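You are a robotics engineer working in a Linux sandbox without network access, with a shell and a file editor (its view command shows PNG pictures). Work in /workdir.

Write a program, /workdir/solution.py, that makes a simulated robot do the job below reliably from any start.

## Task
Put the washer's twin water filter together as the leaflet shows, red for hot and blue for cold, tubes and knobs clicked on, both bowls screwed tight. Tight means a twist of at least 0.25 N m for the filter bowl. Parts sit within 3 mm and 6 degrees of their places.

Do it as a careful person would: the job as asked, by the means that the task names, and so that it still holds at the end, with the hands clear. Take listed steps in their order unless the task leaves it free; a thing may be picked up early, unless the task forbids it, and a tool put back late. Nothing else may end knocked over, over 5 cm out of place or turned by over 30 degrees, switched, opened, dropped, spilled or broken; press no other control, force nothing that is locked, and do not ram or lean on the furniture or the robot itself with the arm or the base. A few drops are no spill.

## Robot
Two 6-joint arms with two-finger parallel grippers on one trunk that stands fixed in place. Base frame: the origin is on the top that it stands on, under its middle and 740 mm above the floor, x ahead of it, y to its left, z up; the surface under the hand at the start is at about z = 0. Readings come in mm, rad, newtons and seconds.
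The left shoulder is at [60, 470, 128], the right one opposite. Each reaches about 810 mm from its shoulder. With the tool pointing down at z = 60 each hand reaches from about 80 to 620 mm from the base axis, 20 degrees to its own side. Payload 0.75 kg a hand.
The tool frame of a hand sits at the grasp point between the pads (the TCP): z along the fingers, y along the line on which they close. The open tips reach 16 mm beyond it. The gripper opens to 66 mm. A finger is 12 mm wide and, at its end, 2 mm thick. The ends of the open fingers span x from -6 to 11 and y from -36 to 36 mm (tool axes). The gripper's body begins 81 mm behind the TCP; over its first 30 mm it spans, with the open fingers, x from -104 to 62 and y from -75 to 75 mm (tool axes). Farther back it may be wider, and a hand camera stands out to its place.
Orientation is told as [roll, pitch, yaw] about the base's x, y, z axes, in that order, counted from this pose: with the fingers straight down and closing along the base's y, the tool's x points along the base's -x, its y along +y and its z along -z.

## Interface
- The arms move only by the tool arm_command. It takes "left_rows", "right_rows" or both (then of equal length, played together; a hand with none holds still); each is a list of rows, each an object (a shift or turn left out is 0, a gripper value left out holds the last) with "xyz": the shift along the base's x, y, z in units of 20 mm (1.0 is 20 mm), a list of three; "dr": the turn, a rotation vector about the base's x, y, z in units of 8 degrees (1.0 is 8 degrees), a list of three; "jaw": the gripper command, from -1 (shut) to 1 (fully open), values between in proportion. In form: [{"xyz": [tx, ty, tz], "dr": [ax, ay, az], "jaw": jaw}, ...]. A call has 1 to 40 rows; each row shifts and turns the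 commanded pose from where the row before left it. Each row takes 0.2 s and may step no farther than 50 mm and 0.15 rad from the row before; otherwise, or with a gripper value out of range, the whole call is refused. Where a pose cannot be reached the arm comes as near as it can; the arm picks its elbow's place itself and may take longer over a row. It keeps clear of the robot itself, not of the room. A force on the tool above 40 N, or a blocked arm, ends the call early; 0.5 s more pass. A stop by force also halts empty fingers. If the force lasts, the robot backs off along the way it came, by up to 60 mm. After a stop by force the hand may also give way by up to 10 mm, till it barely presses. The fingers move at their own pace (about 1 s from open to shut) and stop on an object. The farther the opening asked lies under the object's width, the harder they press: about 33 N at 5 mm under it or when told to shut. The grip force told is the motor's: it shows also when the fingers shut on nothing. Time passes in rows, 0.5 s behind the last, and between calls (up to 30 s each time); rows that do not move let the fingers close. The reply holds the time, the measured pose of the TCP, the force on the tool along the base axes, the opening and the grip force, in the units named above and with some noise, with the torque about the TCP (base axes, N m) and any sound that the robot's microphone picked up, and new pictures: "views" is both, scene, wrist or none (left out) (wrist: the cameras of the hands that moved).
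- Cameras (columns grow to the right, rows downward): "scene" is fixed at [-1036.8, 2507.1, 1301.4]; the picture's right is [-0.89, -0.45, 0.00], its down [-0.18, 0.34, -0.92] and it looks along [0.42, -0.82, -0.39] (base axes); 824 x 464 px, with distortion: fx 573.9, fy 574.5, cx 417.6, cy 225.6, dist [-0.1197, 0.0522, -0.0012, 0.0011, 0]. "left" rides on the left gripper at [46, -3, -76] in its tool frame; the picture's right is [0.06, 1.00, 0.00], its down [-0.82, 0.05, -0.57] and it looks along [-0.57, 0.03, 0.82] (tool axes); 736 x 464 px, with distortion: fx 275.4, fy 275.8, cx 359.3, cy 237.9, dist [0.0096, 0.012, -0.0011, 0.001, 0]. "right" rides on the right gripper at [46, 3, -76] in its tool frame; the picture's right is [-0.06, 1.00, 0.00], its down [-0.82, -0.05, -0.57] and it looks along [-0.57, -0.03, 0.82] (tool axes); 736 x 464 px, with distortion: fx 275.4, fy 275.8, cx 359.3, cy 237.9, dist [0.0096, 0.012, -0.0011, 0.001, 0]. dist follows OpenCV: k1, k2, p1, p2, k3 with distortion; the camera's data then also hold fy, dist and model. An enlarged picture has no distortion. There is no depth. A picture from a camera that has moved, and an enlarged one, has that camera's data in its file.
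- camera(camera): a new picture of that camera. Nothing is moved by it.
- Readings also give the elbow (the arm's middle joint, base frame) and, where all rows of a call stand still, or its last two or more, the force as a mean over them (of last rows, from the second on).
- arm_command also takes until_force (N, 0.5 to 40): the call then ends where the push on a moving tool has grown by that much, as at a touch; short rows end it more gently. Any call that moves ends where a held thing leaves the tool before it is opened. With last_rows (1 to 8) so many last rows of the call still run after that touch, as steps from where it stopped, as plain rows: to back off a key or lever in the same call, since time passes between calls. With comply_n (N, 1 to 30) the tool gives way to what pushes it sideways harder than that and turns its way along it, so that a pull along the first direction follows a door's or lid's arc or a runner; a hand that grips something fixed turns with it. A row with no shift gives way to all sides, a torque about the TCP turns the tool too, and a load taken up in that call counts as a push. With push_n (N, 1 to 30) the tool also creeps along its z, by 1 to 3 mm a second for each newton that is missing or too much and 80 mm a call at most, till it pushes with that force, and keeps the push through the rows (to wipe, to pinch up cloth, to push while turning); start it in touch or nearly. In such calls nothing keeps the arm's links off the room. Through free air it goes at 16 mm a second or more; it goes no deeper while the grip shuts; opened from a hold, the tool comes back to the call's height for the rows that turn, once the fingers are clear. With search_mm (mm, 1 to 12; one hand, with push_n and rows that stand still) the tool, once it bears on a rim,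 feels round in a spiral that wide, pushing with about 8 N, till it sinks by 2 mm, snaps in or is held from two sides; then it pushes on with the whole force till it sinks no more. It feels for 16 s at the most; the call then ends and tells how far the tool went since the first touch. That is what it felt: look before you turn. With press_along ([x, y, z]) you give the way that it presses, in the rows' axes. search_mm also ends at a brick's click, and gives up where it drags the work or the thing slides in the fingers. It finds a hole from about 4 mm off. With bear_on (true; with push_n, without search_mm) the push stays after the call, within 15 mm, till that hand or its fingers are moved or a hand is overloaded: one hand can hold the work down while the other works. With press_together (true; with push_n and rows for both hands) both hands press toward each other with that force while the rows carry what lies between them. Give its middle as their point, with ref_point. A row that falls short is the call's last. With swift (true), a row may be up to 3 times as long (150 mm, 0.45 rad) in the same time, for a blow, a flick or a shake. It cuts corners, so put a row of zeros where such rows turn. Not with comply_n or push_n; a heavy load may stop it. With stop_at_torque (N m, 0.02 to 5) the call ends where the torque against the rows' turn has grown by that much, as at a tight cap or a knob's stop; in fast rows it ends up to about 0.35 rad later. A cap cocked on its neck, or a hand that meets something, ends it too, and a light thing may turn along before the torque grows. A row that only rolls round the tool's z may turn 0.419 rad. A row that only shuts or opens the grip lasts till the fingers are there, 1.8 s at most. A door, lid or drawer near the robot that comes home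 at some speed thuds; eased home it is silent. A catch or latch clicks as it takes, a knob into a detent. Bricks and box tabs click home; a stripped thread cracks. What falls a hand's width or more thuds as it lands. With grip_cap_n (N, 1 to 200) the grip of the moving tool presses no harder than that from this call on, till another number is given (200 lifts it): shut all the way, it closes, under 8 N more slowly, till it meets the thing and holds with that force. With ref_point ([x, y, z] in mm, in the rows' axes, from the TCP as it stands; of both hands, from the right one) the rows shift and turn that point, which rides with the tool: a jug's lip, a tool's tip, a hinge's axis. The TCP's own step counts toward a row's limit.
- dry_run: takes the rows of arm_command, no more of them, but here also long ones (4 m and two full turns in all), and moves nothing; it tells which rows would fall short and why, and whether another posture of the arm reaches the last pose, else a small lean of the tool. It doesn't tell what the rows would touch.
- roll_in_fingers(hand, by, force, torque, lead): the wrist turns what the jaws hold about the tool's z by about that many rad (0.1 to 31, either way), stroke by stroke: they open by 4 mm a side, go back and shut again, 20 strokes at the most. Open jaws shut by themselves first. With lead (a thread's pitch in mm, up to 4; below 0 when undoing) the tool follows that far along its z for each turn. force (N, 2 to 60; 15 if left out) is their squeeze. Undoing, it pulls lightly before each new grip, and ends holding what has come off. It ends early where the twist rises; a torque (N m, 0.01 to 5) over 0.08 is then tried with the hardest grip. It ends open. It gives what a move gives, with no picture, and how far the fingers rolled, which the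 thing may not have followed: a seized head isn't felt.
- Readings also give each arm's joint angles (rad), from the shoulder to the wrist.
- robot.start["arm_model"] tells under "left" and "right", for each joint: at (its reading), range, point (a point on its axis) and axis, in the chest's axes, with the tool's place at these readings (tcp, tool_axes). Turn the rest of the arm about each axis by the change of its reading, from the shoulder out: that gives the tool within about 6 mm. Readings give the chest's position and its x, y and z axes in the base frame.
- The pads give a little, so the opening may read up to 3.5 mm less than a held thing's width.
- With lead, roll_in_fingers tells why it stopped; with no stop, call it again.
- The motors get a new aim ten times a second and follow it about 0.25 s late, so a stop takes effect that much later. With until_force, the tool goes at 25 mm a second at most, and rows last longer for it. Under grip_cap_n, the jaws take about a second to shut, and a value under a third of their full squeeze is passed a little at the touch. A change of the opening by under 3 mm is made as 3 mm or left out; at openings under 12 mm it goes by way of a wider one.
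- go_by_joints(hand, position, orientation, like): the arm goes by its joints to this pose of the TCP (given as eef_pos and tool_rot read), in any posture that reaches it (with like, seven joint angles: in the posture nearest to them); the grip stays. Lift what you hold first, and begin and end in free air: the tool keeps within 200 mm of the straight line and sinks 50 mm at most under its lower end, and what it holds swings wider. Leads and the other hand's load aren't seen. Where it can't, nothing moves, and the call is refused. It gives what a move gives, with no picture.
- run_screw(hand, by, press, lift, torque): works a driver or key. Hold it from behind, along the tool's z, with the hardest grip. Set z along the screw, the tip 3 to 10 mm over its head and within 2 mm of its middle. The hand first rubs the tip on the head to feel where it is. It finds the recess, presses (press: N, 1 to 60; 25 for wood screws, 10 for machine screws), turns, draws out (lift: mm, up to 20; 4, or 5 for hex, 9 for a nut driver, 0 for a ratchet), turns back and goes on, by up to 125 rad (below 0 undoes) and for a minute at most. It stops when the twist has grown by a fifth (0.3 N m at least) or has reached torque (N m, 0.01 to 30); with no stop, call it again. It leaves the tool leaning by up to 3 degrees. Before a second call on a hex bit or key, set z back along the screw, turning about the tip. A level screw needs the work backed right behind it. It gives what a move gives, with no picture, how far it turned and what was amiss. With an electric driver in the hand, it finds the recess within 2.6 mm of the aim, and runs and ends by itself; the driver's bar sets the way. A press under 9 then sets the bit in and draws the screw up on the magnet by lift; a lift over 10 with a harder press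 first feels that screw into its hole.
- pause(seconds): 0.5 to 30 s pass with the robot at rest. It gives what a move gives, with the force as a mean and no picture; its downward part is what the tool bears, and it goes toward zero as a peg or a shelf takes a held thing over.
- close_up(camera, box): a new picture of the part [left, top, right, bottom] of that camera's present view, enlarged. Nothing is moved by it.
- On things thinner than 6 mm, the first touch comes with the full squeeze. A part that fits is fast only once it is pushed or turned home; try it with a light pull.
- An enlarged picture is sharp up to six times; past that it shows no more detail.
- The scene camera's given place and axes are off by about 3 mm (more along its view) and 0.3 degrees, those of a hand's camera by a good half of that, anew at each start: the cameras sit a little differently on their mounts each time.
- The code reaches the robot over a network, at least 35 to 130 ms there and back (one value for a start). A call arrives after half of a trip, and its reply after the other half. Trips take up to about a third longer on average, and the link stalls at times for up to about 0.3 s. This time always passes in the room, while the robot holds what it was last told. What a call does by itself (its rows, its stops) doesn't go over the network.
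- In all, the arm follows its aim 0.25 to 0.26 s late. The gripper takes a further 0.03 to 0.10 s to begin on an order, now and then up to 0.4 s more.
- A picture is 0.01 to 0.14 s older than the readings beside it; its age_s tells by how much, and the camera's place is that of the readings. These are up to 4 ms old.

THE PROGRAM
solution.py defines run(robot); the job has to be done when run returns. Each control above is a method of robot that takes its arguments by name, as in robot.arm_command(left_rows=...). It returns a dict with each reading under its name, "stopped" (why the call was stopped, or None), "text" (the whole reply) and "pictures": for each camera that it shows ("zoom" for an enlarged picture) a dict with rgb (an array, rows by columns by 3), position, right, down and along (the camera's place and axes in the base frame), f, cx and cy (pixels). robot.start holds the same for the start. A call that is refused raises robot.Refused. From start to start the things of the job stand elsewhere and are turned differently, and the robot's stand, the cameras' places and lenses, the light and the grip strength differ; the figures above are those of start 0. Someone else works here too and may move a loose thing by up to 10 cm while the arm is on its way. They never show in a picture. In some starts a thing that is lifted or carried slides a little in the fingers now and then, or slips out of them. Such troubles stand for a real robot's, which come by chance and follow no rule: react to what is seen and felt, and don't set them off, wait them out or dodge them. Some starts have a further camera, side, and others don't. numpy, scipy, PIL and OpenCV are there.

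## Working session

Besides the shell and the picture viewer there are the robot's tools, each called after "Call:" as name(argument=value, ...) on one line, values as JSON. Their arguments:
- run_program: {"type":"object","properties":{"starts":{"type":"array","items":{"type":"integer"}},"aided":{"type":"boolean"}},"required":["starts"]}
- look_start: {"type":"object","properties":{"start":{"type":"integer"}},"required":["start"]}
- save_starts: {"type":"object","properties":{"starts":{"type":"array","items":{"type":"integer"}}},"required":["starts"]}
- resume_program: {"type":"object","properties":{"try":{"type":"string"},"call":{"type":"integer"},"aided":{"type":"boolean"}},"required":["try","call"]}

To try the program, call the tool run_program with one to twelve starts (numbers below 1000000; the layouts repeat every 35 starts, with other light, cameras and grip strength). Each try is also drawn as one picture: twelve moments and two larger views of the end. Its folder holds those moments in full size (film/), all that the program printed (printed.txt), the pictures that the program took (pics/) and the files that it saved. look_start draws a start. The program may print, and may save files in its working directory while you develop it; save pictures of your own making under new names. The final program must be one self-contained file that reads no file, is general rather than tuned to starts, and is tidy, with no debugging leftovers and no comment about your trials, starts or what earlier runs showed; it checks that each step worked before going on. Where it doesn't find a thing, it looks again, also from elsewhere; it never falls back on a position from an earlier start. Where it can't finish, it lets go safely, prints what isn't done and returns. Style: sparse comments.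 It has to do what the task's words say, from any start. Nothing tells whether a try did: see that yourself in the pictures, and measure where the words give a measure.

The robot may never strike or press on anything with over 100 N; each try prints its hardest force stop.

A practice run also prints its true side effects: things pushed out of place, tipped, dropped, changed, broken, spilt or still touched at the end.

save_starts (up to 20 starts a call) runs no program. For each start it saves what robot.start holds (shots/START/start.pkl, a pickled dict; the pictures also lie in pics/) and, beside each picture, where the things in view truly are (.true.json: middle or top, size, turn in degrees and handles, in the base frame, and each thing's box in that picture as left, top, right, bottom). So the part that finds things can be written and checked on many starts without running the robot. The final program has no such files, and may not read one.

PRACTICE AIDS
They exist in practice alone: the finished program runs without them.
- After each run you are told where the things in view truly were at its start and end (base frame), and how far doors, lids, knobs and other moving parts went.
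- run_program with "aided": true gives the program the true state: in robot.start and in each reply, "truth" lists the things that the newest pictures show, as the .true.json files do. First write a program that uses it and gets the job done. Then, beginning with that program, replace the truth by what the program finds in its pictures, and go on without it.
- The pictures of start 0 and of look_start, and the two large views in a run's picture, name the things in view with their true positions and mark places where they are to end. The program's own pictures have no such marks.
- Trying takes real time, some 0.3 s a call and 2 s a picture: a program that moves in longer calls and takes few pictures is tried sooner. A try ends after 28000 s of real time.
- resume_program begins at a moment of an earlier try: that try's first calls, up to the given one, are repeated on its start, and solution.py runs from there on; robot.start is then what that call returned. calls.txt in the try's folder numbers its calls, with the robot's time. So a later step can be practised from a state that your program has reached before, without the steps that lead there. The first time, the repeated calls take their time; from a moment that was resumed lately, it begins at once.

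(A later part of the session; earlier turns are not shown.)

```bash
cd /workdir && cat src/b_vision.py src/c_parts.py src/c_search.py
```

```text
# Colour features, on pictures scaled so that the table is (1, 1, 1). Each peaks on its own material.
RED, BLUE, BRASS = np.array([1.0, -1, 0]), np.array([-1.0, 0, 1]), np.array([1.0, 0, -1])
BLACK, PLATE = np.array([-0.33, -0.33, -0.33]), np.array([-1.0, -0.3, 0.7])
CLEAR, STEEL = 2 * BLUE, np.array([-1.0, -0.5, 0.8])

# A solid is a cylinder: foot, axis, radius, length.
Solid = namedtuple("Solid", "foot axis radius length")
Box = namedtuple("Box", "pose half")
# Outline points with their tangents, the way to the side where the feature is lower, and the feature.
Outline = namedtuple("Outline", "points tangents outward features")


def moved(T, s):
    return Solid(apply(T, s.foot), T[:3, :3] @ s.axis, s.radius, s.length)


def skin(body):
    """Points on a solid or a box."""
    if isinstance(body, Box):
        return apply(body.pose, grid(*[np.linspace(-1, 1, 5)] * 3) * body.half)
    a, z = grid(np.arange(12) * np.pi / 6, np.linspace(0, body.length, 5)).T
    return apply(frame(turn_onto(Z, body.axis), body.foot), np.c_[body.radius * np.cos(a), body.radius * np.sin(a), z])


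def blocked(eye, points, solids, beyond=1.0):
    """Which sight lines from the eye, up to `beyond` times the way to the points, pass through a solid."""
    hit = np.zeros(len(points), bool)
    d = points - eye
    for s in solids:
        e = eye - s.foot
        ez, dz = e @ s.axis, d @ s.axis + 1e-9
        er, dr = e - ez * s.axis, d - dz[:, None] * s.axis
        a, b = (dr * dr).sum(1) + 1e-9, dr @ er
        disc = b * b - a * (er @ er - s.radius ** 2)
        root = np.sqrt(np.maximum(disc, 0))
        ends = np.sort([-ez / dz, (s.length - ez) / dz], axis=0)
        near = np.maximum(np.maximum((-b - root) / a, ends[0]), 0)
        far = np.minimum(np.minimum((-b + root) / a, ends[1]), beyond)
        hit |= (disc > 0) & (near < far)
    return hit


def join(parts):
    return Outline(*(np.concatenate(column) for column in zip(*parts)))


def subset(outline, keep):
    return Outline(*(column[keep] for column in outline))


def segment(a, b, outward, feature, step=4.0):
    a, b = np.array(a, float), np.array(b, float)
    n = max(2, int(norm(b - a) / step))
    ones = np.ones((n, 1))
    return Outline(a + (np.arange(n)[:, None] + 0.5) / n * (b - a), ones * unit(b - a), ones * outward, ones * feature)


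def lathe(profile, eye, step=3.0):
    """Visible edges of a body of revolution about z.

    The profile runs anticlockwise through (radius, height, feature of the face that follows).
    """
    parts, faces = [], []
    for (r0, z0, feature), (r1, z1, _) in zip(profile, profile[1:]):
        faces.append((unit([z1 - z0, r0 - r1]), unit([r1 - r0, z1 - z0]), feature))
    heading, away = np.arctan2(eye[1], eye[0]), np.hypot(eye[0], eye[1]) + 1e-9
    for i, (r, z, _) in enumerate(profile[:-1]):
        normal, along, feature = faces[i]
        if feature is not None and abs(normal[0]) > 1e-6:
            c = (r - (eye[2] - z) * normal[1] / normal[0]) / away
            for a in (heading + np.arccos(c), heading - np.arccos(c)) if abs(c) < 1 else ():
                e = np.array([np.cos(a), np.sin(a), 0])
                r1, z1 = profile[i + 1][:2]
                if np.hypot(r1 - r, z1 - z) > step:
                    parts.append(segment(r * e + z * Z, r1 * e + z1 * Z, normal[0] * e + normal[1] * Z, feature, step))
        if i == 0:
            continue
        a = np.linspace(0, 2 * np.pi, max(12, int(2 * np.pi * r / step)), endpoint=False)
        e = np.c_[np.cos(a), np.sin(a), 0 * a]
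        points, tangents = r * e + z * Z, np.c_[-e[:, 1], e[:, 0], 0 * a]
        pair = faces[i - 1], faces[i]
        front = [((n[0] * e + n[1] * Z) * (eye - points)).sum(1) > 0 for n, _, _ in pair]
        convex = pair[0][1] @ pair[1][0] > 0
        for k, sign in ((0, 1), (1, -1)):
            _, way, own = pair[k]
            other = pair[1 - k][2]
            if own is None:
                continue
            keep = front[k] & ~front[1 - k] & convex
            if other is None:
                keep = keep | (front[0] & front[1])
            outward = sign * (way[0] * e + way[1] * Z)
            parts.append(subset(Outline(points, tangents, outward, np.tile(own, (len(a), 1))), keep))
    return join(parts)


def box_outline(box, eye, feature):
    parts = []
    for a, b in itertools.combinations([X, Y, Z, -X, -Y, -Z], 2):
        front = [n @ apply(inv(box.pose), eye) > abs(n) @ box.half for n in (a, b)]
        if a @ b == 0 and front[0] != front[1]:
            middle, side = (a + b) * box.half, np.cross(a, b) * (box.half - 2)
            parts.append(carried(box.pose, segment(middle - side, middle + side, unit(a + b), feature, 2)))
    return join(parts)


def carried(T, outline):
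    R = T[:3, :3]
    return Outline(apply(T, outline.points), outline.tangents @ R.T, outline.outward @ R.T, outline.features)


# The manifold's frame lies under the middle of its plate, x towards COLD, y away from the labels.
HEAD, VALVE = 58.0, 128.0
NECK_TOP, STEM_TOP = 61.0, 59.0
SIDES = {"red": -1, "blue": 1}
LABEL = (32.5, 147.5, -56.4, -35.4)


def brass_solids():
    solids = []
    for s in (-1, 1):
        solids += [Solid(np.array([s * HEAD, 0, 10]), Z, 31, 29.5), Solid(np.array([s * HEAD, 0, 39]), Z, 23.6, 22),
                   Solid(np.array([s * VALVE, 0, 10]), Z, 15.9, 25), Solid(np.array([s * VALVE, 0, 35]), Z, 10, 11),
                   Solid(np.array([s * HEAD, 0, 25.2]), s * X, 11.3, 100),
                   Solid(np.array([s * HEAD, 0, 25.2]), Y, 11.3, 58)]
    return solids


BRASS_SOLIDS = brass_solids()


def manifold_outline(eye):
    plate, brass = [], []
    for n, half, across in ((X, 160, 60), (-X, 160, 60), (Y, 60, 160), (-Y, 60, 160)):
        middle = n * (half - 0.6) + Z * (0.6 if eye @ n > half else 9.4)
        side = np.cross(Z, n) * (across - 3)
        plate.append(segment(middle - side, middle + side, unit(n + (-Z if eye @ n > half else Z)), PLATE, 5))
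    u0, u1, v0, v1 = LABEL
    for s, feature in ((-1, RED), (1, BLUE)):
        a, b, c, d = (np.array([s * u, v, 10.2]) for u, v in ((u0, v0), (u1, v0), (u1, v1), (u0, v1)))
        plate += [segment(a, b, -Y, feature, 3), segment(b, c, s * X, feature, 2),
                  segment(c, d, Y, feature, 3), segment(d, a, -s * X, feature, 2)]
    for s in BRASS_SOLIDS:
        T = frame(turn_onto(Z, s.axis), s.foot)
        profile = [(0, 0, BRASS), (s.radius, 0, BRASS), (s.radius, s.length, BRASS), (0, s.length, None)]
        brass.append(carried(T, lathe(profile, apply(inv(T), eye))))
    plate, brass = join(plate), join(brass)
    slim = [Solid(s.foot + 0.5 * s.axis, s.axis, s.radius - 0.5, s.length - 1) for s in BRASS_SOLIDS]
    wide = [s._replace(radius=s.radius + 1) for s in BRASS_SOLIDS]
    return join([subset(plate, ~blocked(eye, plate.points, wide)),
                 subset(brass, ~blocked(eye, brass.points, slim, 3))])


def finger(points, side, opening):
    return (np.array(points, float) + [0, opening / 2, 0]) * [1, side, 1]


FINGER_SHADOW = [(9.3, -0.5, 16.8), (-1.4, -0.3, 16.8), (-36, 9.4, -78), (-36, 300, -78), (25.9, 300, -43),
                 (25.9, 17, -43)]
FINGER_EDGES = [((9.93, 1.2, 12.87), (18.24, 20.97, -30.34), X + Z), ((7.4, -0.1, 16.63), (1.5, -0.15, 16.63), -Y),
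                ((-3.08, 0.36, 12.09), (-26.3, 6.87, -51.44), -Y)]


def finger_outline(opening):
    return join([segment(*finger((a, b), side, opening), outward * [1, side, 1], BLACK, 1.5)
                 for a, b, outward in FINGER_EDGES for side in (-1, 1)])


Fit = namedtuple("Fit", "pose support seen information")


class Shot:
    """A hand camera's picture. Poses of models are given in the camera's frame."""

    def __init__(self, picture, mount, opening):
        self.image = cv2.GaussianBlur(picture["rgb"].astype(np.float32), (0, 0), 0.8)
        self.focal = np.array([picture["f"], picture.get("fy", picture["f"])], float)
        self.centre = np.array([picture["cx"], picture["cy"]], float)
        self.dist = np.array(picture.get("dist", np.zeros(5)), float)
        self.free = np.ones(self.image.shape[:2], np.uint8)
        for side in (-1, 1):
            corners = self.pinhole(apply(inv(mount), finger(FINGER_SHADOW, side, opening)))
            cv2.fillPoly(self.free, [np.round(corners).astype(np.int32)], 0)
        self.free = cv2.erode(self.free, np.ones((7, 7), np.uint8), borderValue=0)

    def pinhole(self, P):
        return P[:, :2] / np.maximum(P[:, 2:], 1) * self.focal + self.centre

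    def project(self, P):
        P = np.reshape(P, (-1, 3))
        x, y = np.clip(P[:, :2] / np.maximum(P[:, 2:], 1e-3), -3, 3).T
        k1, k2, p1, p2, k3 = self.dist
        r = x * x + y * y
        gain = 1 + r * (k1 + r * (k2 + r * k3))
        u = x * gain + 2 * p1 * x * y + p2 * (r + 2 * x * x)
        v = y * gain + p1 * (r + 2 * y * y) + 2 * p2 * x * y
        return np.c_[u, v] * self.focal + self.centre

    def rays(self, pixels):
        K = np.array([[self.focal[0], 0, self.centre[0]], [0, self.focal[1], self.centre[1]], [0, 0, 1]])
        xy = cv2.undistortPoints(np.array(pixels, float).reshape(-1, 1, 2), K, self.dist).reshape(-1, 2)
        return unit(np.c_[xy, np.ones(len(xy))])

    @staticmethod
    def sample(image, pixels, mode=cv2.INTER_LINEAR):
        grid = np.float32(pixels if pixels.ndim == 3 else pixels[:, None])
        values = cv2.remap(image, grid, None, mode, borderValue=0)
        return values if pixels.ndim == 3 else values[:, 0]

    def shows(self, P):
        return (self.sample(self.free, self.project(P), cv2.INTER_NEAREST) > 0) & (np.reshape(P, (-1, 3))[:, 2] > 15)

    def edges(self, outline_of, pose, reach, solids=(), least=0.02):
        """The model's outline points in view, their normals in the picture, and where an edge was found on each."""
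        eye = inv(pose)[:3, 3]
        outline = outline_of(eye)
        P = apply(pose, outline.points)
        if len(P):
            keep = self.shows(P) & ~blocked(np.zeros(3), P, solids)
            outline, P = subset(outline, keep), P[keep]
        if len(P) < 5:
            return None
        at = self.project(P)
        tangent = unit(self.project(P + 0.1 * outline.tangents @ pose[:3, :3].T) - at)
        normal = np.c_[tangent[:, 1], -tangent[:, 0]]
        normal *= np.sign(((self.project(P + 0.1 * outline.outward @ pose[:3, :3].T) - at) * normal).sum(1))[:, None]
        steps = np.arange(-reach - 1.5, reach + 1.6, 0.5)
        lines = at[:, None] + normal[:, None] * steps[:, None]
        colours = sum(self.sample(self.image, lines + k * tangent[:, None]) for k in (-1.2, 0, 1.2)) / 3
        values = (colours * outline.features[:, None]).sum(2)
        fall = (values[:, :-4] - values[:, 4:]) / 2
        fall *= self.sample(self.free, lines[:, 2:-2], cv2.INTER_NEAREST)
        before, here, after, steps = fall[:, :-2], fall[:, 1:-1], fall[:, 2:], steps[3:-3]
        merit = np.where((here >= before) & (here > after), here, 0) * np.exp(-0.7 * (steps / reach) ** 2)
        rows, best = np.arange(len(P)), merit.argmax(1)
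        a, b, c = before[rows, best], here[rows, best], after[rows, best]
        gap = steps[best] + 0.25 * np.clip((a - c) / (a - 2 * b + c - 1e-9), -1, 1)
        strength = np.where(merit[rows, best] > 0, np.clip(b / least - 1, 0, 1), 0)
        return outline.points, normal, at + normal * gap[:, None], strength

    def align(self, outline_of, pose, prior, reaches, solids=(), least=0.02, start=None):
        """Moves a model from `start` onto the picture's edges; `prior` ties it to `pose` in its own axes."""
        expected, pose = pose, pose if start is None else start
        for reach in reaches:
            found = self.edges(outline_of, pose, reach, solids, least)
            if found is None:
                return Fit(expected, 0.0, 0, np.zeros((6, 6)))
            points, normal, target, strength = found
            for scale in (0.6 * reach, 0.4 * reach, 0.3 * reach):
                P = apply(pose, points)
                miss = ((self.project(P) - target) * normal).sum(1)
                pull = np.c_[normal, -(normal * P[:, :2]).sum(1) / P[:, 2]] * self.focal[0] / P[:, 2:] @ pose[:3, :3]
                J = np.c_[pull, np.cross(points, pull)]
                weight = strength / (1 + (miss / scale) ** 2) ** 2 / (1 + 0.1 * reach ** 2)
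                information = J.T @ (J * weight[:, None])
                away = offset(inv(expected) @ pose)
                pose = pose @ nudge(-np.linalg.solve(information + prior, J.T @ (weight * miss) + prior @ away))
        return Fit(pose, float(np.mean(strength * (np.abs(miss) < 1.2))), len(points), information)

    def draw(self, outline_of, pose, prior, solids, least, tries):
        """The best few of many poses drawn from the prior, each with the contrast across its outline."""
        outline = outline_of(inv(pose)[:3, 3])
        outline = subset(outline, ~blocked(np.zeros(3), apply(pose, outline.points), solids))
        if len(outline.points) < 5:
            return []
        outline = subset(outline, np.linspace(0, len(outline.points) - 1, 80).astype(int))
        moves = np.random.default_rng(0).standard_normal((tries, 6)) @ np.linalg.inv(np.linalg.cholesky(prior))
        turns = pose[:3, :3] @ Rotation.from_rotvec(moves[:, 3:]).as_matrix()
        sides = np.r_[outline.points - 1.5 * outline.outward, outline.points + 2 * outline.outward]
        pixels = self.project(sides @ turns.transpose(0, 2, 1) + apply(pose, moves[:, :3])[:, None])
        pixels = pixels.reshape(tries, -1, 2)
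        inner, outer = np.split(self.sample(self.image, pixels), 2, axis=1)
        free = np.minimum(*np.split(self.sample(self.free, pixels, cv2.INTER_NEAREST), 2, axis=1))
        scores = (np.clip(((inner - outer) * outline.features).sum(2) / (8 * least), -0.3, 1) * free).sum(1)
        return [(scores[k], pose, pose @ nudge(moves[k])) for k in np.argsort(-scores)[:4]]

    def lock(self, outline_of, poses, prior, solids=(), least=0.02, tries=2000):
        """Like align, but for several guesses, and starting from the best of many poses round them."""
        drawn = [d for pose in poses for d in self.draw(outline_of, pose, prior, solids, least, tries // len(poses))]
        drawn = [(0, poses[0], poses[0])] + sorted(drawn, key=lambda d: -d[0])[:4]
        fits = [self.align(outline_of, pose, prior, (5, 3, 2, 2), solids, least, start) for _, pose, start in drawn]
        return max(fits, key=lambda fit: fit.support * np.sqrt(fit.seen))

    def clear_of(self, clouds):
        """The free pixels that none of these convex clouds of points covers."""
        free = self.free.copy()
        for cloud in clouds:
            ahead = cloud[cloud[:, 2] > 0.25 * np.linalg.norm(cloud, axis=1)]
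            if len(ahead) > 2:
                cv2.fillConvexPoly(free, cv2.convexHull(np.int32(self.project(ahead))), 0)
        return cv2.erode(free, np.ones((5, 5), np.uint8))


# Each part stands on its own origin, z up as it sits in the filter. It is pinched from above at the height `grip`
# with the force `squeeze`, and fitted with the hand leaning `lean` degrees at most. It meets what it goes over at
# the height `entry` and ends at `seat`.
Kind = namedtuple("Kind", "name radius length grip squeeze lean entry seat")
SEAL = Kind("seal", 28.8, 9.0, 10.5, 20, 15, 61.0, 40.5)
TUBE = Kind("tube", 8.0, 84.0, 50.0, 200, 15, 56.5, 40.5)
CARTRIDGE = Kind("cartridge", 19.0, 68.0, 56.0, 15, 15, 126.0, 40.5)
BOWL = Kind("bowl", 28.5, 91.0, 72.0, 200, 0, 126.0, 48.5)
KNOB = Kind("knob", 18.0, 21.0, 15.0, 200, 15, 59.0, 46.0)
BLOCK = Kind("block", 35.0, 22.0, *[None] * 5)
PAINTS = {"red": RED, "blue": BLUE}
SEAL_WALL, BORE = 26.6, 8.9


def profile_of(kind, colour):
    own = PAINTS.get(colour, BLACK)
    if kind is SEAL:
        ring = [(24.4, 1), (25.4, 0), (27.8, 0), (28.8, 1), (28.8, 8), (27.8, 9), (25.4, 9), (24.4, 8)]
        return [(r, z, own) for r, z in ring + ring[:2]]
    if kind is TUBE:
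        return [(0, 0, STEEL), (8, 0, STEEL), (8, 78, STEEL), (5, 84, STEEL), (0, 84, None)]
    if kind is CARTRIDGE:
        return [(0, 0, own), (18.8, 0, own), (18.8, 7, None), (18.8, 61, own), (18.8, 67.7, own), (BORE, 67.7, None),
                (BORE, 50, None)]
    if kind is BOWL:
        return [(24, 0, own), (28.7, 0, own), (28.7, 14.3, own), (27.7, 14.3, CLEAR), (27.7, 79.3, CLEAR),
                (25.8, 88.7, CLEAR), (22.4, 91, CLEAR), (0, 91, None)]
    return [(4, 6, None), (4, 0, own), (8, 0, own), (8, 7.5, own), (17.9, 7.5, own), (17.9, 19, own), (15.9, 21, own),
            (0, 21, None)]


def dot_outline(eye):
    """The rims of the tube's black dots; from near by they tell more than its shiny wall."""
    row, column, a = grid(np.arange(8), np.arange(8), np.arange(6) * np.pi / 3).T
    around = (column + row / 2) * np.pi / 4
    normal = np.c_[np.cos(around), np.sin(around), 0 * a]
    side, middle = np.cross(Z, normal), 7.9 * normal + np.outer(23 + 7 * row, Z)
    outward = np.cos(a)[:, None] * side + np.outer(np.sin(a), Z)
    outline = Outline(middle + 1.5 * outward, np.cross(normal, outward), outward, np.tile(BLACK, (len(a), 1)))
    return subset(outline, (unit(eye - middle) * normal).sum(1) > 0.45 * np.sin(angle(eye - 46 * Z, Z)))


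def bore_outline(eye):
    """The lower rim of a cartridge's dark bore, where it shows through the upper one."""
    rim = lathe([(BORE, 5, BLACK), (BORE, 0, BLACK), (19, 0, None)], eye, 1.5)
    crossing = rim.points + (eye - rim.points) * CARTRIDGE.length / max(eye[2], 1)
    return subset(rim, (np.hypot(*crossing[:, :2].T) < BORE - 0.5) & (rim.points[:, 2] == 0))


class Thing:
    """A part or a block. A tube that stands in a block goes where that goes."""

    def __init__(self, kind, colour, pose, block=None):
        self.kind, self.colour, self.own_pose, self.block = kind, colour, pose, block

    def __str__(self):
        return f"{self.colour or ''} {self.kind.name}".strip()

    @property
    def pose(self):
        return self.block.pose if self.block else self.own_pose

    @pose.setter
    def pose(self, pose):
        self.own_pose, self.block = pose, None

    @property
    def centre(self):
        return apply(self.pose, Z * self.kind.length / 2)

    @property
    def axis(self):
        return self.pose[:3, 2]

    @property
    def solid(self):
        return Solid(self.pose[:3, 3], self.axis, self.kind.radius, self.kind.length)

    def outline(self, eye):
        if self.kind is BLOCK:
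            return box_outline(Box(frame(p=11 * Z), np.array([26, 26, 11])), eye, BRASS)
        if self.kind is TUBE and norm(eye - 46 * Z) < 150:
            return dot_outline(eye)
        outline = lathe(profile_of(self.kind, self.colour), eye, 2.0)
        if self.kind is CARTRIDGE:
            return join([outline, bore_outline(eye)])
        core = {BOWL: [Solid(Z, Z, 26, 84)], KNOB: [Solid(8 * Z, Z, 17, 10)]}.get(self.kind, [])
        return subset(outline, ~blocked(eye, outline.points, core))

    def move(self, pose):
        """Takes on a pose; a round part keeps its turn about its own axis."""
        turn = pose[:3, :3] if self.kind is BLOCK else turn_onto(self.axis, pose[:3, 2]) @ self.pose[:3, :3]
        self.pose = frame(turn, pose[:3, 3])

    def leeway(self, point, *sigmas):
        """A prior on the pose, from shifts along and turns about the outer axes through a point."""
        cover = np.linalg.inv(about(inv(self.pose) @ frame(p=point), spread(*sigmas)))
        cover[5, 5] += (20 * DEG if self.kind is TUBE else 0) ** 2
        return np.linalg.inv(cover)


def ramp(value, low, high):
    return np.clip((value - low) / (high - low), 0, 1)


@functools.lru_cache(20)
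def materials(shot):
    """How much each pixel looks like each material, from 0 to 1."""
    r, g, b = cv2.split(cv2.GaussianBlur(shot.image, (0, 0), 0.6) + 0.04)
    light, cool = (r + g + b) / 3, b / r
    around = cv2.morphologyEx(light, cv2.MORPH_CLOSE, np.ones((21, 21), np.uint8))
    red, blue = ramp(r / g, 1.8, 2.3) * ramp(b / g, 0.7, 0.9), ramp(cool, 1.8, 2.3)
    maps = {"red": red, "blue": blue,
            "brass": ramp(b / g, 0.8, 0.65) * ramp(r / g, 2.0, 1.7),
            "wood": ramp(cool, 0.8, 0.72) * ramp(r / g, 1.08, 1.13) * ramp(r / g, 1.6, 1.45),
            "dark": ramp(light / around, 0.76, 0.66) * ramp(np.abs(np.log(cool / 1.05)), 0.3, 0.2),
            "paper": ramp(cool, 1.04, 1.09) * ramp(cool, 1.24, 1.18) * ramp(light, 0.75, 0.9),
            "grey": ramp(cool, 1.1, 1.2) * (1 - blue),
            "table": ramp(np.abs(np.log(cool)), 0.16, 0.1) * ramp(light, 0.3, 0.42)}
    return {name: np.float32(value * shot.free) for name, value in maps.items()}


# A shot with the camera's pose and the robot's own bodies as they stood.
View = namedtuple("View", "shot camera robot")


def search_manifold(view):
    """The manifold's rough place in the base frame, from a top view of the picture."""
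    cell, corner, half = 5.0, np.array([-250.0, -600.0]), 38
    points = apply(inv(view.camera), grid(np.arange(190), np.arange(240), [2]) * cell + np.r_[corner, 0])
    seen = materials(view.shot)
    layers = cv2.merge([seen["red"], seen["blue"], seen["grey"] + seen["brass"] - seen["table"]])
    top = view.shot.sample(cv2.GaussianBlur(layers, (0, 0), 1.5), view.shot.project(points).reshape(240, 190, 2))
    top *= (points[:, 2] > 20).reshape(240, 190, 1)
    dx, dy = np.meshgrid(*[np.arange(-half, half + 1) * cell] * 2)
    best = (-np.inf, None)
    for yaw in np.arange(0, 360, 4) * DEG:
        u, v = dx * np.cos(yaw) + dy * np.sin(yaw), dy * np.cos(yaw) - dx * np.sin(yaw)
        label = (abs(u) > LABEL[0]) & (abs(u) < LABEL[1]) & (v > LABEL[2]) & (v < LABEL[3])
        plate, rim = (abs(u) < 160) & (abs(v) < 60), (abs(u) < 175) & (abs(v) < 75)
        template = np.dstack([6 * (label & (u < 0)), 6 * (label & (u > 0)), (plate & ~label) - 0.7 * (rim & ~plate)])
        _, score, _, at = cv2.minMaxLoc(cv2.matchTemplate(top, np.float32(template), cv2.TM_CCORR))
        if score > best[0]:
            best = score, frame(rot(Z * yaw), np.r_[corner + (np.array(at) + half) * cell, 0])
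    return best[1]


LEAFLET_FACE = frame(rot(-X * 30 * DEG))


def search_leaflet(views):
    """The leaflet with its stand, as a box. It leans back and faces the robot from the far side of the table."""
    u, h = np.linspace(-195, 195, 14), np.linspace(20, 230, 8)
    inner = apply(LEAFLET_FACE, np.r_[grid(u, [0], [8, 25]), grid([-202, -185, 185, 202], [0], h)])
    outer = np.r_[grid(u, [-8, -25], [0]), apply(LEAFLET_FACE, grid([-235, -218, 218, 235], [0], h))]
    papers = [cv2.GaussianBlur(materials(view.shot)["paper"] - 0.5 * view.shot.free, (0, 0), 2) for view in views]

    def score(x, y, yaw):
        places, total = grid(x, y, [0]), 0
        points = (np.r_[inner, outer] @ rot(Z * yaw).T + places[:, None]).reshape(-1, 3)
        for view, paper in zip(views, papers):
            P = apply(inv(view.camera), points)
            pixels = view.shot.project(P).reshape(len(places), -1, 2)
            total = total + view.shot.sample(paper, pixels) * (P[:, 2] > 20).reshape(len(places), -1)
        total = np.subtract(*np.split(total, 2, axis=1)).mean(1)
        return total.max(), *places[total.argmax(), :2], yaw

    best = max(score(np.arange(280, 680, 20), np.arange(-320, 321, 20), yaw) for yaw in np.arange(-114, -65, 8) * DEG)
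    fine = np.arange(-20, 21, 4)
    merit, x, y, yaw = max(score(best[1] + fine, best[2] + fine, best[3] + k * DEG) for k in range(-6, 7))
    middle = frame(rot(Z * yaw), (x, y, 0)) @ LEAFLET_FACE @ frame(p=(0, 145, 153))
    return [Box(middle, np.array([216, 150, 158]))] if merit > 0.5 else []


# For each material: the kinds that show it, with the height along the part of the middle of that patch.
MARKS = {"wood": [(BLOCK, 16)], "red": [(KNOB, 15), (CARTRIDGE, 65)], "blue": [(KNOB, 15), (CARTRIDGE, 65)],
         "grey": [(BOWL, 52)], "dark": [(SEAL, 5), (TUBE, 45)]}
# The tilts at which each kind can rest, the usual one first.
TILTS = {SEAL: [0], TUBE: [90, 0], CARTRIDGE: [0, 90], BOWL: [90, 0, 180], KNOB: [0, 180, 90, 38], BLOCK: [0]}


def patches(view, material, known):
    """Patches of a material that the known bodies do not explain, by their distance and sight line."""
    shot = view.shot
    clear = shot.clear_of([apply(inv(view.camera), skin(body)) for body in known + view.robot])
    mask = np.uint8(materials(shot)[material] * clear > 0.5)
    _, _, stats, middles = cv2.connectedComponentsWithStats(cv2.morphologyEx(mask, cv2.MORPH_CLOSE, np.ones((3, 3))))
    for pixels, middle in zip(stats[1:, 4], middles[1:]):
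        ray = view.camera[:3, :3] @ shot.rays(middle)[0]
        distance = (view.camera[2, 3] - 20) / max(-ray[2], 1e-3)
        x, y, _ = view.camera[:3, 3] + distance * ray
        area = pixels * (distance / shot.focal[0]) ** 2
        if distance < 800 and -130 < x < 700 and abs(y) < 650 and 250 < area < 16000:
            yield distance, ray


def stances(kind, mark, tilt, eye, ray):
    """Poses of a part at rest on the table, tilted by that much, whose mark lies on the sight line."""
    yaws = range(0, 90, 15) if kind is BLOCK else range(0, 360, 20) if tilt % 180 else [0]
    lowest = np.sin(tilt * DEG) * kind.radius - min(np.cos(tilt * DEG), 0) * kind.length
    for yaw in yaws:
        R = rot(Z * yaw * DEG) @ rot(Y * tilt * DEG)
        yield frame(R, eye + ray * (lowest + mark * R[2, 2] - eye[2]) / ray[2] - mark * R[:, 2])
```

```bash
cd /workdir && cat src/d_arm.py src/e_hand.py src/f_space.py
```

```text
class Arm:
    """Six joints: waist, shoulder, elbow, forearm roll, wrist pitch and hand roll."""

    LOW = np.array([-2.6, -1.65, 0.55, -2.3, 0.35, -2.9])
    HIGH = np.array([2.6, 1.13, 2.9, 2.3, 2.08, 2.9])

    def __init__(self, model, chest):
        point = np.array(model["point"]) + chest
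        self.shoulder = point[1]
        self.upper, self.fore = norm(point[3] - point[1]), norm(point[5] - point[3])
        self.hand = norm(np.array(model["tcp"]) + chest - point[5])
        side = np.sign(model["axis"][0][2])
        self.signs = np.array([side, 1, 1, side, 1, side])
        ahead, _, up = (point[3] - point[1]) @ rot(Z * side * model["at"][0])
        self.crook = np.arctan2(ahead, up) - model["at"][1]

    def links(self, q):
        """The elbow, the wrist and the tool's frame."""
        waist = rot(Z * q[0])
        forearm = waist @ rot(Y * (q[1] + q[2]))
        elbow = self.shoulder + waist @ [np.sin(q[1] + self.crook), 0, np.cos(q[1] + self.crook)] * self.upper
        wrist = elbow + forearm[:, 2] * self.fore
        R = forearm @ rot(Z * q[3]) @ rot(Y * q[4]) @ rot(Z * q[5])
        return elbow, wrist, frame(R, wrist + R[:, 2] * self.hand)

    def pose(self, q):
        return self.links(q)[2]

    def solve(self, T, slack=0.0):
        """The joint angles for a tool pose, or None where it lies out of comfortable reach."""
        d = T[:3, 3] - T[:3, 2] * self.hand - self.shoulder
        a, b, c = self.upper, self.fore, norm(d)
        if not 120 < c < a + b:
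            return None
        waist = np.arctan2(d[1], d[0])
        lean = angle(d, Z) - np.arccos((a * a + c * c - b * b) / (2 * a * c))
        bend = np.arccos((c * c - a * a - b * b) / (2 * a * b))
        R = (rot(Z * waist) @ rot(Y * (lean + bend))).T @ T[:3, :3]
        q = np.array([waist, lean - self.crook, bend + self.crook, np.arctan2(R[1, 2], R[0, 2]),
                      np.arccos(np.clip(R[2, 2], -1, 1)), np.arctan2(R[2, 1], -R[2, 0])])
        return q if np.all(q > self.LOW - slack) and np.all(q < self.HIGH + slack) else None


class Calibration:
    """Kalman filter over the manifold's place and each arm's joint errors: a lasting part and a passing one."""

    LASTING = np.array([0.03, 0.02, 0.025, 0.04, 0.045, 0.04])
    PASSING = np.array([0.0025, 0.002, 0.003, 0.004, 0.004, 0.005])

    def __init__(self):
        self.state = np.zeros(27)
        self.cover = np.diag(np.r_[self.LASTING, self.PASSING, self.LASTING, self.PASSING, 0, 0, 0] ** 2)

    def errors(self, index, state=None):
        state = self.state if state is None else state
        return state[12 * index:12 * index + 12].reshape(2, 6).sum(0)

    def lasting(self, index):
        return self.state[12 * index:12 * index + 6]

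    def manifold(self, state=None):
        x, y, yaw = (self.state if state is None else state)[24:]
        return frame(rot(Z * yaw), (x, y, 0))

    def place_manifold(self, pose):
        self.state[24:] = pose[0, 3], pose[1, 3], np.arctan2(pose[1, 0], pose[0, 0])
        self.cover[24:], self.cover[:, 24:] = 0, 0
        self.cover[24:, 24:] = np.diag([50.0, 50.0, 0.3]) ** 2

    def travelled(self, index, way):
        kept, part = np.exp(-norm(way) / 0.3), slice(12 * index + 6, 12 * index + 12)
        self.state[part] *= kept
        self.cover[part] *= kept
        self.cover[:, part] *= kept
        self.cover[part, part] += np.diag(self.PASSING ** 2 * (1 - kept ** 2) + 0.0005 ** 2)
        self.cover[24:, 24:] += np.diag([0.1, 0.1, 0.0005]) ** 2

    def observe(self, index, camera_at, fit):
        """Takes in a fit of the manifold; False, with nothing changed, where it is too far from the forecast."""
        def miss(state):
            return offset(inv(fit.pose) @ inv(camera_at(self.errors(index, state))) @ self.manifold(state))

        noise = np.linalg.inv(fit.information + spread(30, 30, 30, 10, 10, 10))
        noise += np.linalg.inv(spread(0.1, 0.1, 0.2, 0.1, 0.1, 0.1))
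        state = self.state
        for _ in range(3):
            here = miss(state)
            H = np.transpose([(miss(state + 1e-5 * e) - here) / 1e-5 for e in np.eye(27)])
            surprise = H @ (state - self.state) - here
            weight = np.linalg.inv(H @ self.cover @ H.T + noise)
            gain = self.cover @ H.T @ weight
            state = self.state + gain @ surprise
        self.chi = surprise @ weight @ surprise
        if self.chi > 60:
            return False
        self.state, self.cover = state, self.cover - gain @ H @ self.cover
        self.cover = (self.cover + self.cover.T) / 2
        return True


TABLE = grid(np.arange(0.0, 560, 8), np.arange(-560.0, 561, 8), [0.0])


class Trouble(Exception):
    """A step did not work out; the job looks again and tries anew."""


def between(A, B, t):
    return frame(rot(rotvec(B[:3, :3] @ A[:3, :3].T) * t) @ A[:3, :3], A[:3, 3] + t * (B[:3, 3] - A[:3, 3]))


def steps(A, B, shift, turn):
    return max(norm(B[:3, 3] - A[:3, 3]) / shift, norm(rotvec(B[:3, :3] @ A[:3, :3].T)) / turn)


def pose_of(picture):
    return frame(squared(np.c_[picture["right"], picture["down"], picture["along"]]), picture["position"])


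class Hand:
    """One arm with its gripper and camera. Poses and joint angles are the calibrated ones."""

    # Friction keeps each joint about this far behind its command, whichever way it goes.
    SLACK = np.array([0.002, 0.013, 0.007, 0.004, 0.004, 0.002])

    def __init__(self, robot, name, index, calibration):
        self.robot, self.name, self.index, self.calibration = robot, name, index, calibration
        self.arm = Arm(robot.start["arm_model"][name], np.array(robot.start["chest position"]))
        self.angles, self.load, self.tone, self.gain = None, None, None, 1.0
        self.way, self.lead, self.clicked = np.zeros(6), np.zeros(6), False
        self.take(robot.start)
        picture = robot.start["pictures"][name]
        self.mount = inv(self.pose) @ pose_of(picture)

    def take(self, reply):
        angles = np.array(reply[self.name + "_joint angles"])[[0, 1, 3, 4, 5, 6]] * self.arm.signs
        if self.angles is not None:
            self.calibration.travelled(self.index, angles - self.angles)
        self.angles, self.opening = angles, reply[self.name + "_grip_width"]
        self.force, self.torque = np.array(reply[self.name + "_force"]), np.array(reply[self.name + "_wrist_torque"])
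        self.clicked |= any(line.startswith("heard") and ("snap" in line or "click" in line)
                            for line in reply["text"].splitlines())
        return reply

    @property
    def q(self):
        return self.angles + self.calibration.errors(self.index)

    @property
    def pose(self):
        return self.arm.pose(self.q)

    @property
    def camera(self):
        return self.pose @ self.mount

    def camera_with(self, errors):
        return self.arm.pose(self.angles + errors) @ self.mount

    def command(self, rows, **options):
        for first in range(0, len(rows), 40):
            try:
                reply = self.take(self.robot.arm_command(**{self.name + "_rows": rows[first:first + 40]}, **options))
            except self.robot.Refused as error:
                raise Trouble(str(error)) from error
            if reply["stopped"]:
                break
        return reply

    def follow(self, path, **options):
        """Runs through joint angles, a row for each, leading every joint by its slack."""
        start, errors = self.q, self.calibration.errors(self.index)
        reached, rows, command = start, [], start - errors + self.lead
        aim = self.arm.pose(command)
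        for q in path:
            goes = ((q - reached) * self.way > 0) | (np.abs(q - reached) > 0.0012)
            self.way, reached = np.where(goes, np.sign(q - reached), self.way), np.where(goes, q, reached)
            command = np.where(goes, reached - errors + self.SLACK * self.way, command)
            last, aim = aim, self.arm.pose(command)
            count = int(steps(last, aim, 49, 0.147)) + 1
            rows += [{"xyz": list((aim[:3, 3] - last[:3, 3]) / 20 / count),
                      "dr": list(rotvec(aim[:3, :3] @ last[:3, :3].T) / (8 * DEG) / count)}] * count
        reply = self.command(rows, **options)
        trust = 0.5 * np.exp(-norm(reached - start) / 0.2)
        self.lead = trust * (command - self.angles) + (1 - trust) * self.SLACK * self.way
        if reply["stopped"]:
            self.way, self.lead = np.zeros(6), np.zeros(6)
            raise Trouble(reply["stopped"])
        return reply

    def trim(self, point, shift):
        """Shifts a point of the tool sideways with the wrist alone, which moves more finely than the arm."""
        q = self.q
        effects = [(apply(self.arm.pose(q + 1e-4 * e), point) - apply(self.pose, point))[:2] for e in np.eye(6)[3:5]]
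        return self.follow([q + np.r_[0, 0, 0, np.linalg.solve(np.transpose(effects), 1e-4 * shift[:2]), 0]])

    def line(self, goal, speed):
        """Joint angles along a straight line, `speed` mm apart."""
        start = self.pose
        count = int(steps(start, goal, speed, 0.12)) + 1
        path = [self.arm.solve(between(start, goal, (k + 1) / count), 0.13) for k in range(count)]
        if any(q is None for q in path):
            raise Trouble("out of reach")
        return path

    def slide(self, goal, speed=20, **options):
        return self.follow(self.line(goal, speed), **options)

    def rise(self, height):
        """Goes straight up, as far as the arm reaches."""
        poses = [shifted(self.pose, Z * z) for z in np.arange(height, 5, -10)]
        goal = next((T for T in poses if self.arm.solve(T, 0.12) is not None), None)
        if goal is not None:
            self.slide(goal, 12)

    def press(self, force, rows, **options):
        """Creeps straight down till the tool pushes with that force."""
        down = self.arm.pose(self.angles)[:3, :3] @ -self.pose[2, :3]
        reply = self.command([{"xyz": [0, 0, 0]}] * rows, push_n=force, press_along=list(down), **options)
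        self.way, self.lead = np.zeros(6), np.zeros(6)
        return reply

    def rest(self):
        return self.command([{"xyz": [0, 0, 0]}] * 4)

    def jaws(self, opening, **options):
        return self.command([{"jaw": float(np.clip(opening / 33 - 1, -1, 1))}], **options)

    def shoot(self):
        """A picture, scaled so that the bare table is (1, 1, 1)."""
        picture = self.command([{"xyz": [0, 0, 0]}], views="wrist")["pictures"][self.name]
        shot = Shot(picture, self.mount, self.opening)
        table = apply(inv(self.camera), TABLE)
        table = table[shot.shows(table)]
        if len(table) > 100:
            colours = shot.sample(shot.image, shot.project(table)) + 1
            self.tone = np.median(colours, 0) if self.tone is None else self.tone
            ratios = np.log(colours / self.tone)
            bare = np.ptp(ratios, axis=1) < 0.08
            if bare.sum() > 50:
                self.gain = np.exp(np.clip(np.percentile(ratios[bare].mean(1), 60), -0.4, 0.4))
        shot.image /= np.float32(self.tone * self.gain)
        return shot

    def measure_mount(self):
        """Finds the camera's true place on the gripper from the outline of the open fingers."""
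        shot = self.shoot()
        shot.free[:] = 1
        fit = shot.align(lambda eye: finger_outline(self.opening), inv(self.mount), spread(2, 2, 2, 0.2, 0.2, 0.2),
                         (20, 12, 6, 3, 2), least=0.03)
        if fit.support > 0.6:
            self.mount = inv(fit.pose)
        return fit.support > 0.6

    def holds(self):
        width = 4.4 if self.load.kind is SEAL else 2 * self.load.kind.radius
        return max(1.5, width - 6) < self.opening < width + 5

    def sight_load(self, shot, again=False):
        """Measures how the held part sits in the fingers. Again: keeps the last measure unless it has slid."""
        load = self.load
        if not self.holds():
            raise Trouble(f"the {load} is not in the fingers")
        pose = inv(self.mount) @ load.pose
        fit = shot.lock(load.outline, [pose], load.leeway(PINCH, 2.5, 1.5, 3, 2, 4, 2))
        if again:
            same = shot.align(load.outline, pose, spread(*[0.05] * 6), (2,))
            fit = same if same.support > fit.support - 0.2 else fit
        if fit.support < 0.38:
            swung = [inv(self.mount) @ frame(rot(Y * a * DEG), PINCH + z * Z) @ frame(p=-PINCH) @ load.pose
                     for a, z in grid(range(-45, 46, 15), (-15, 0, 15))]
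            wide = shot.lock(load.outline, swung, load.leeway(PINCH, 6, 1.5, 6, 3, 6, 3), tries=20000)
            fit = wide if wide.support > max(fit.support + 0.15, 0.45) else fit
        self.lfit = fit
        if fit.support > 0.25:
            load.move(self.mount @ fit.pose)
        return fit.support > 0.25

    def roll(self, by, pace, **options):
        """Turns the last joint alone, `pace` rad a row."""
        count = int(abs(by) / pace) + 1
        turn = self.arm.pose(self.angles + self.lead)[:3, 2] * by / count / (8 * DEG)
        reply = self.command([{"dr": list(turn)}] * count, **options)
        if options:
            self.way, self.lead = np.zeros(6), np.zeros(6)
        return reply


TRUNK = [Solid(np.zeros(3), Z, 50, 85), Solid(70 * Z, unit([-0.3, 0, 1]), 28, 480),
         Solid(np.array([-130.0, 0, 520]), Z, 70, 200)]
PINCH, TIPS = np.array([1.5, 0, 10]), np.array([4, 0, 16.6])


def backed(T, distance):
    return shifted(T, -distance * T[:3, 2])


def rod(a, b, radius):
    return Solid(a, unit(b - a), radius, norm(b - a))


def arm_base(arm):
    foot = flat(arm.shoulder)
    return [Solid(foot, Z, 112, 22), Solid(foot, Z, 72, 170), Box(frame(p=foot - 130 * X), np.array([70, 55, 80]))]


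def arm_links(arm, q):
    elbow, wrist, T = arm.links(q)
    return [rod(arm.shoulder, elbow, 50), rod(elbow, wrist, 50), rod(apply(T, 17 * Z), apply(T, -230 * Z), 115)]


def gripper_cloud(opening):
    """Points on the gripper in the tool's frame, each with the radius of a ball around it."""
    back, along, out, side = grid([0, 6, 13, 21, 30, 40, 52, 65, 80], [0, 0.5, 1], [0, 1], [-1, 1]).T
    fingers = np.c_[(10 + 0.18 * back) * along - (3 + 0.36 * back) * (1 - along),
                    side * (opening / 2 + out * (2.5 + 0.42 * back)), 16.6 - back, 0.04 * back]
    face = grid(np.linspace(-100, 58, 11), np.linspace(-71, 71, 10), [-87], [7])
    camera = grid([46, 64], [-18, 0, 18], [-80], [10])
    housing = grid(np.linspace(-80, 40, 4), [-52, 0, 52], [-112, -145], [28])
    return np.vstack([fingers, face, camera, housing])


def distances(points, obstacle):
    if isinstance(obstacle, Box):
        beyond = np.abs(apply(inv(obstacle.pose), points)) - obstacle.half
    else:
        e = points - obstacle.foot
        z = e @ obstacle.axis
        beyond = np.c_[np.sqrt(np.maximum((e * e).sum(1) - z * z, 0)) - obstacle.radius,
                       np.maximum(-z, z - obstacle.length)]
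    return np.sqrt((np.maximum(beyond, 0) ** 2).sum(1)) + np.minimum(beyond.max(1), 0)


class Space:
    """Clearances of one arm, and of what it holds, among obstacles."""

    def __init__(self, arm, obstacles, opening, load=None):
        self.arm, self.obstacles, self.cloud = arm, obstacles, gripper_cloud(opening)
        if load is not None:
            self.cloud = np.vstack([self.cloud, np.c_[load, np.zeros(len(load))]])

    def gap(self, q, low=False):
        """The least clearance. Height counts for less than room; in `low` moves only where it runs out."""
        elbow, wrist, T = self.arm.links(q)
        links = np.linspace(wrist, elbow, 8)
        points = np.vstack([apply(T, self.cloud[:, :3]), links])
        radii = np.r_[self.cloud[:, 3], np.full(len(links), 45)]
        least = (points[:, 2] - radii).min()
        least = min(least, 15 + least / 5)
        if low:
            least = 60 if (points[:, 2] - 2.5 * np.minimum(radii, 7) - np.maximum(radii - 7, 0)).min() > 0 else -1
        outer = np.array([distances(np.vstack([apply(T, -60 * Z), links]), o).min() for o in self.obstacles])
        for k in np.argsort(outer):
            if outer[k] - 170 < min(least, 60):
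                least = min(least, (distances(points, self.obstacles[k]) - radii).min())
        return least

    def along(self, poses, slack=0.0):
        """The least clearance over low tool poses; -inf if one is out of reach."""
        qs = [self.arm.solve(T, slack) for T in poses]
        if any(q is None for q in qs) or np.ptp(qs, axis=0).max() > 1.5:
            return -np.inf
        return min(self.gap(q, True) for q in qs)

    def ways_up(self, q):
        T = self.arm.pose(q)
        lifts = [self.arm.solve(shifted(T, Z * height), 0.05) for height in (40, 100, 170)]
        raised = q.copy()
        raised[1:5] = -0.2, 1.55, q[3], np.clip(q[1] + q[2] + q[4] - 1.35, 0.9, 1.9)
        return [q] + [lift for lift in lifts if lift is not None and np.abs(lift - q).max() < 1] + [raised]

    def leg(self, a, b):
        """Samples of a straight leg in joint space: joint angles, clearances, and their spacing in mm."""
        length = norm((b - a) * [520, 480, 380, 220, 220, 110])
        qs = np.linspace(a, b, int(length / 25) + 2)
        return qs, np.array([self.gap(q) for q in qs]), length / (len(qs) - 1)

    def route(self, start, goal, speed):
        """Joint angles for each row of a roomy way, going slowly where it is tight; None if there is none."""
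        nodes = self.ways_up(start) + self.ways_up(goal)[::-1]
        best = [(0.0, [])] + [(np.inf, None)] * (len(nodes) - 1)
        for i, k in itertools.combinations(range(len(nodes)), 2):
            if best[i][0] + 100 * norm(nodes[k] - nodes[i]) < min(best[k][0], best[-1][0]):
                qs, gaps, step = self.leg(nodes[i], nodes[k])
                cost = best[i][0] + 30 + step * np.sum(1 + (np.maximum(40 - gaps[1:], 0) / 12) ** 4)
                if cost < best[k][0] and gaps[1:].min() > min(2, gaps[0]):
                    best[k] = cost, best[i][1] + [(qs, gaps)]
            if i == 0 and k == len(nodes) - 1 and best[k][1] and best[k][1][0][1].min() > 40:
                break
        if best[-1][1] is None:
            return None
        path = []
        for qs, gaps in best[-1][1]:
            poses = [self.arm.pose(q) for q in qs]
            paces = np.clip(np.minimum(gaps[1:], gaps[:-1]), 12, speed)
            rows = np.cumsum([0] + [steps(A, B, pace, pace / 330) for A, B, pace in zip(poses, poses[1:], paces)])
            at = np.interp(np.linspace(0, rows[-1], int(rows[-1]) + 2)[1:], rows, np.linspace(0, 1, len(qs)))
            path += [qs[0] + t * (qs[-1] - qs[0]) for t in at]
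        return path
```

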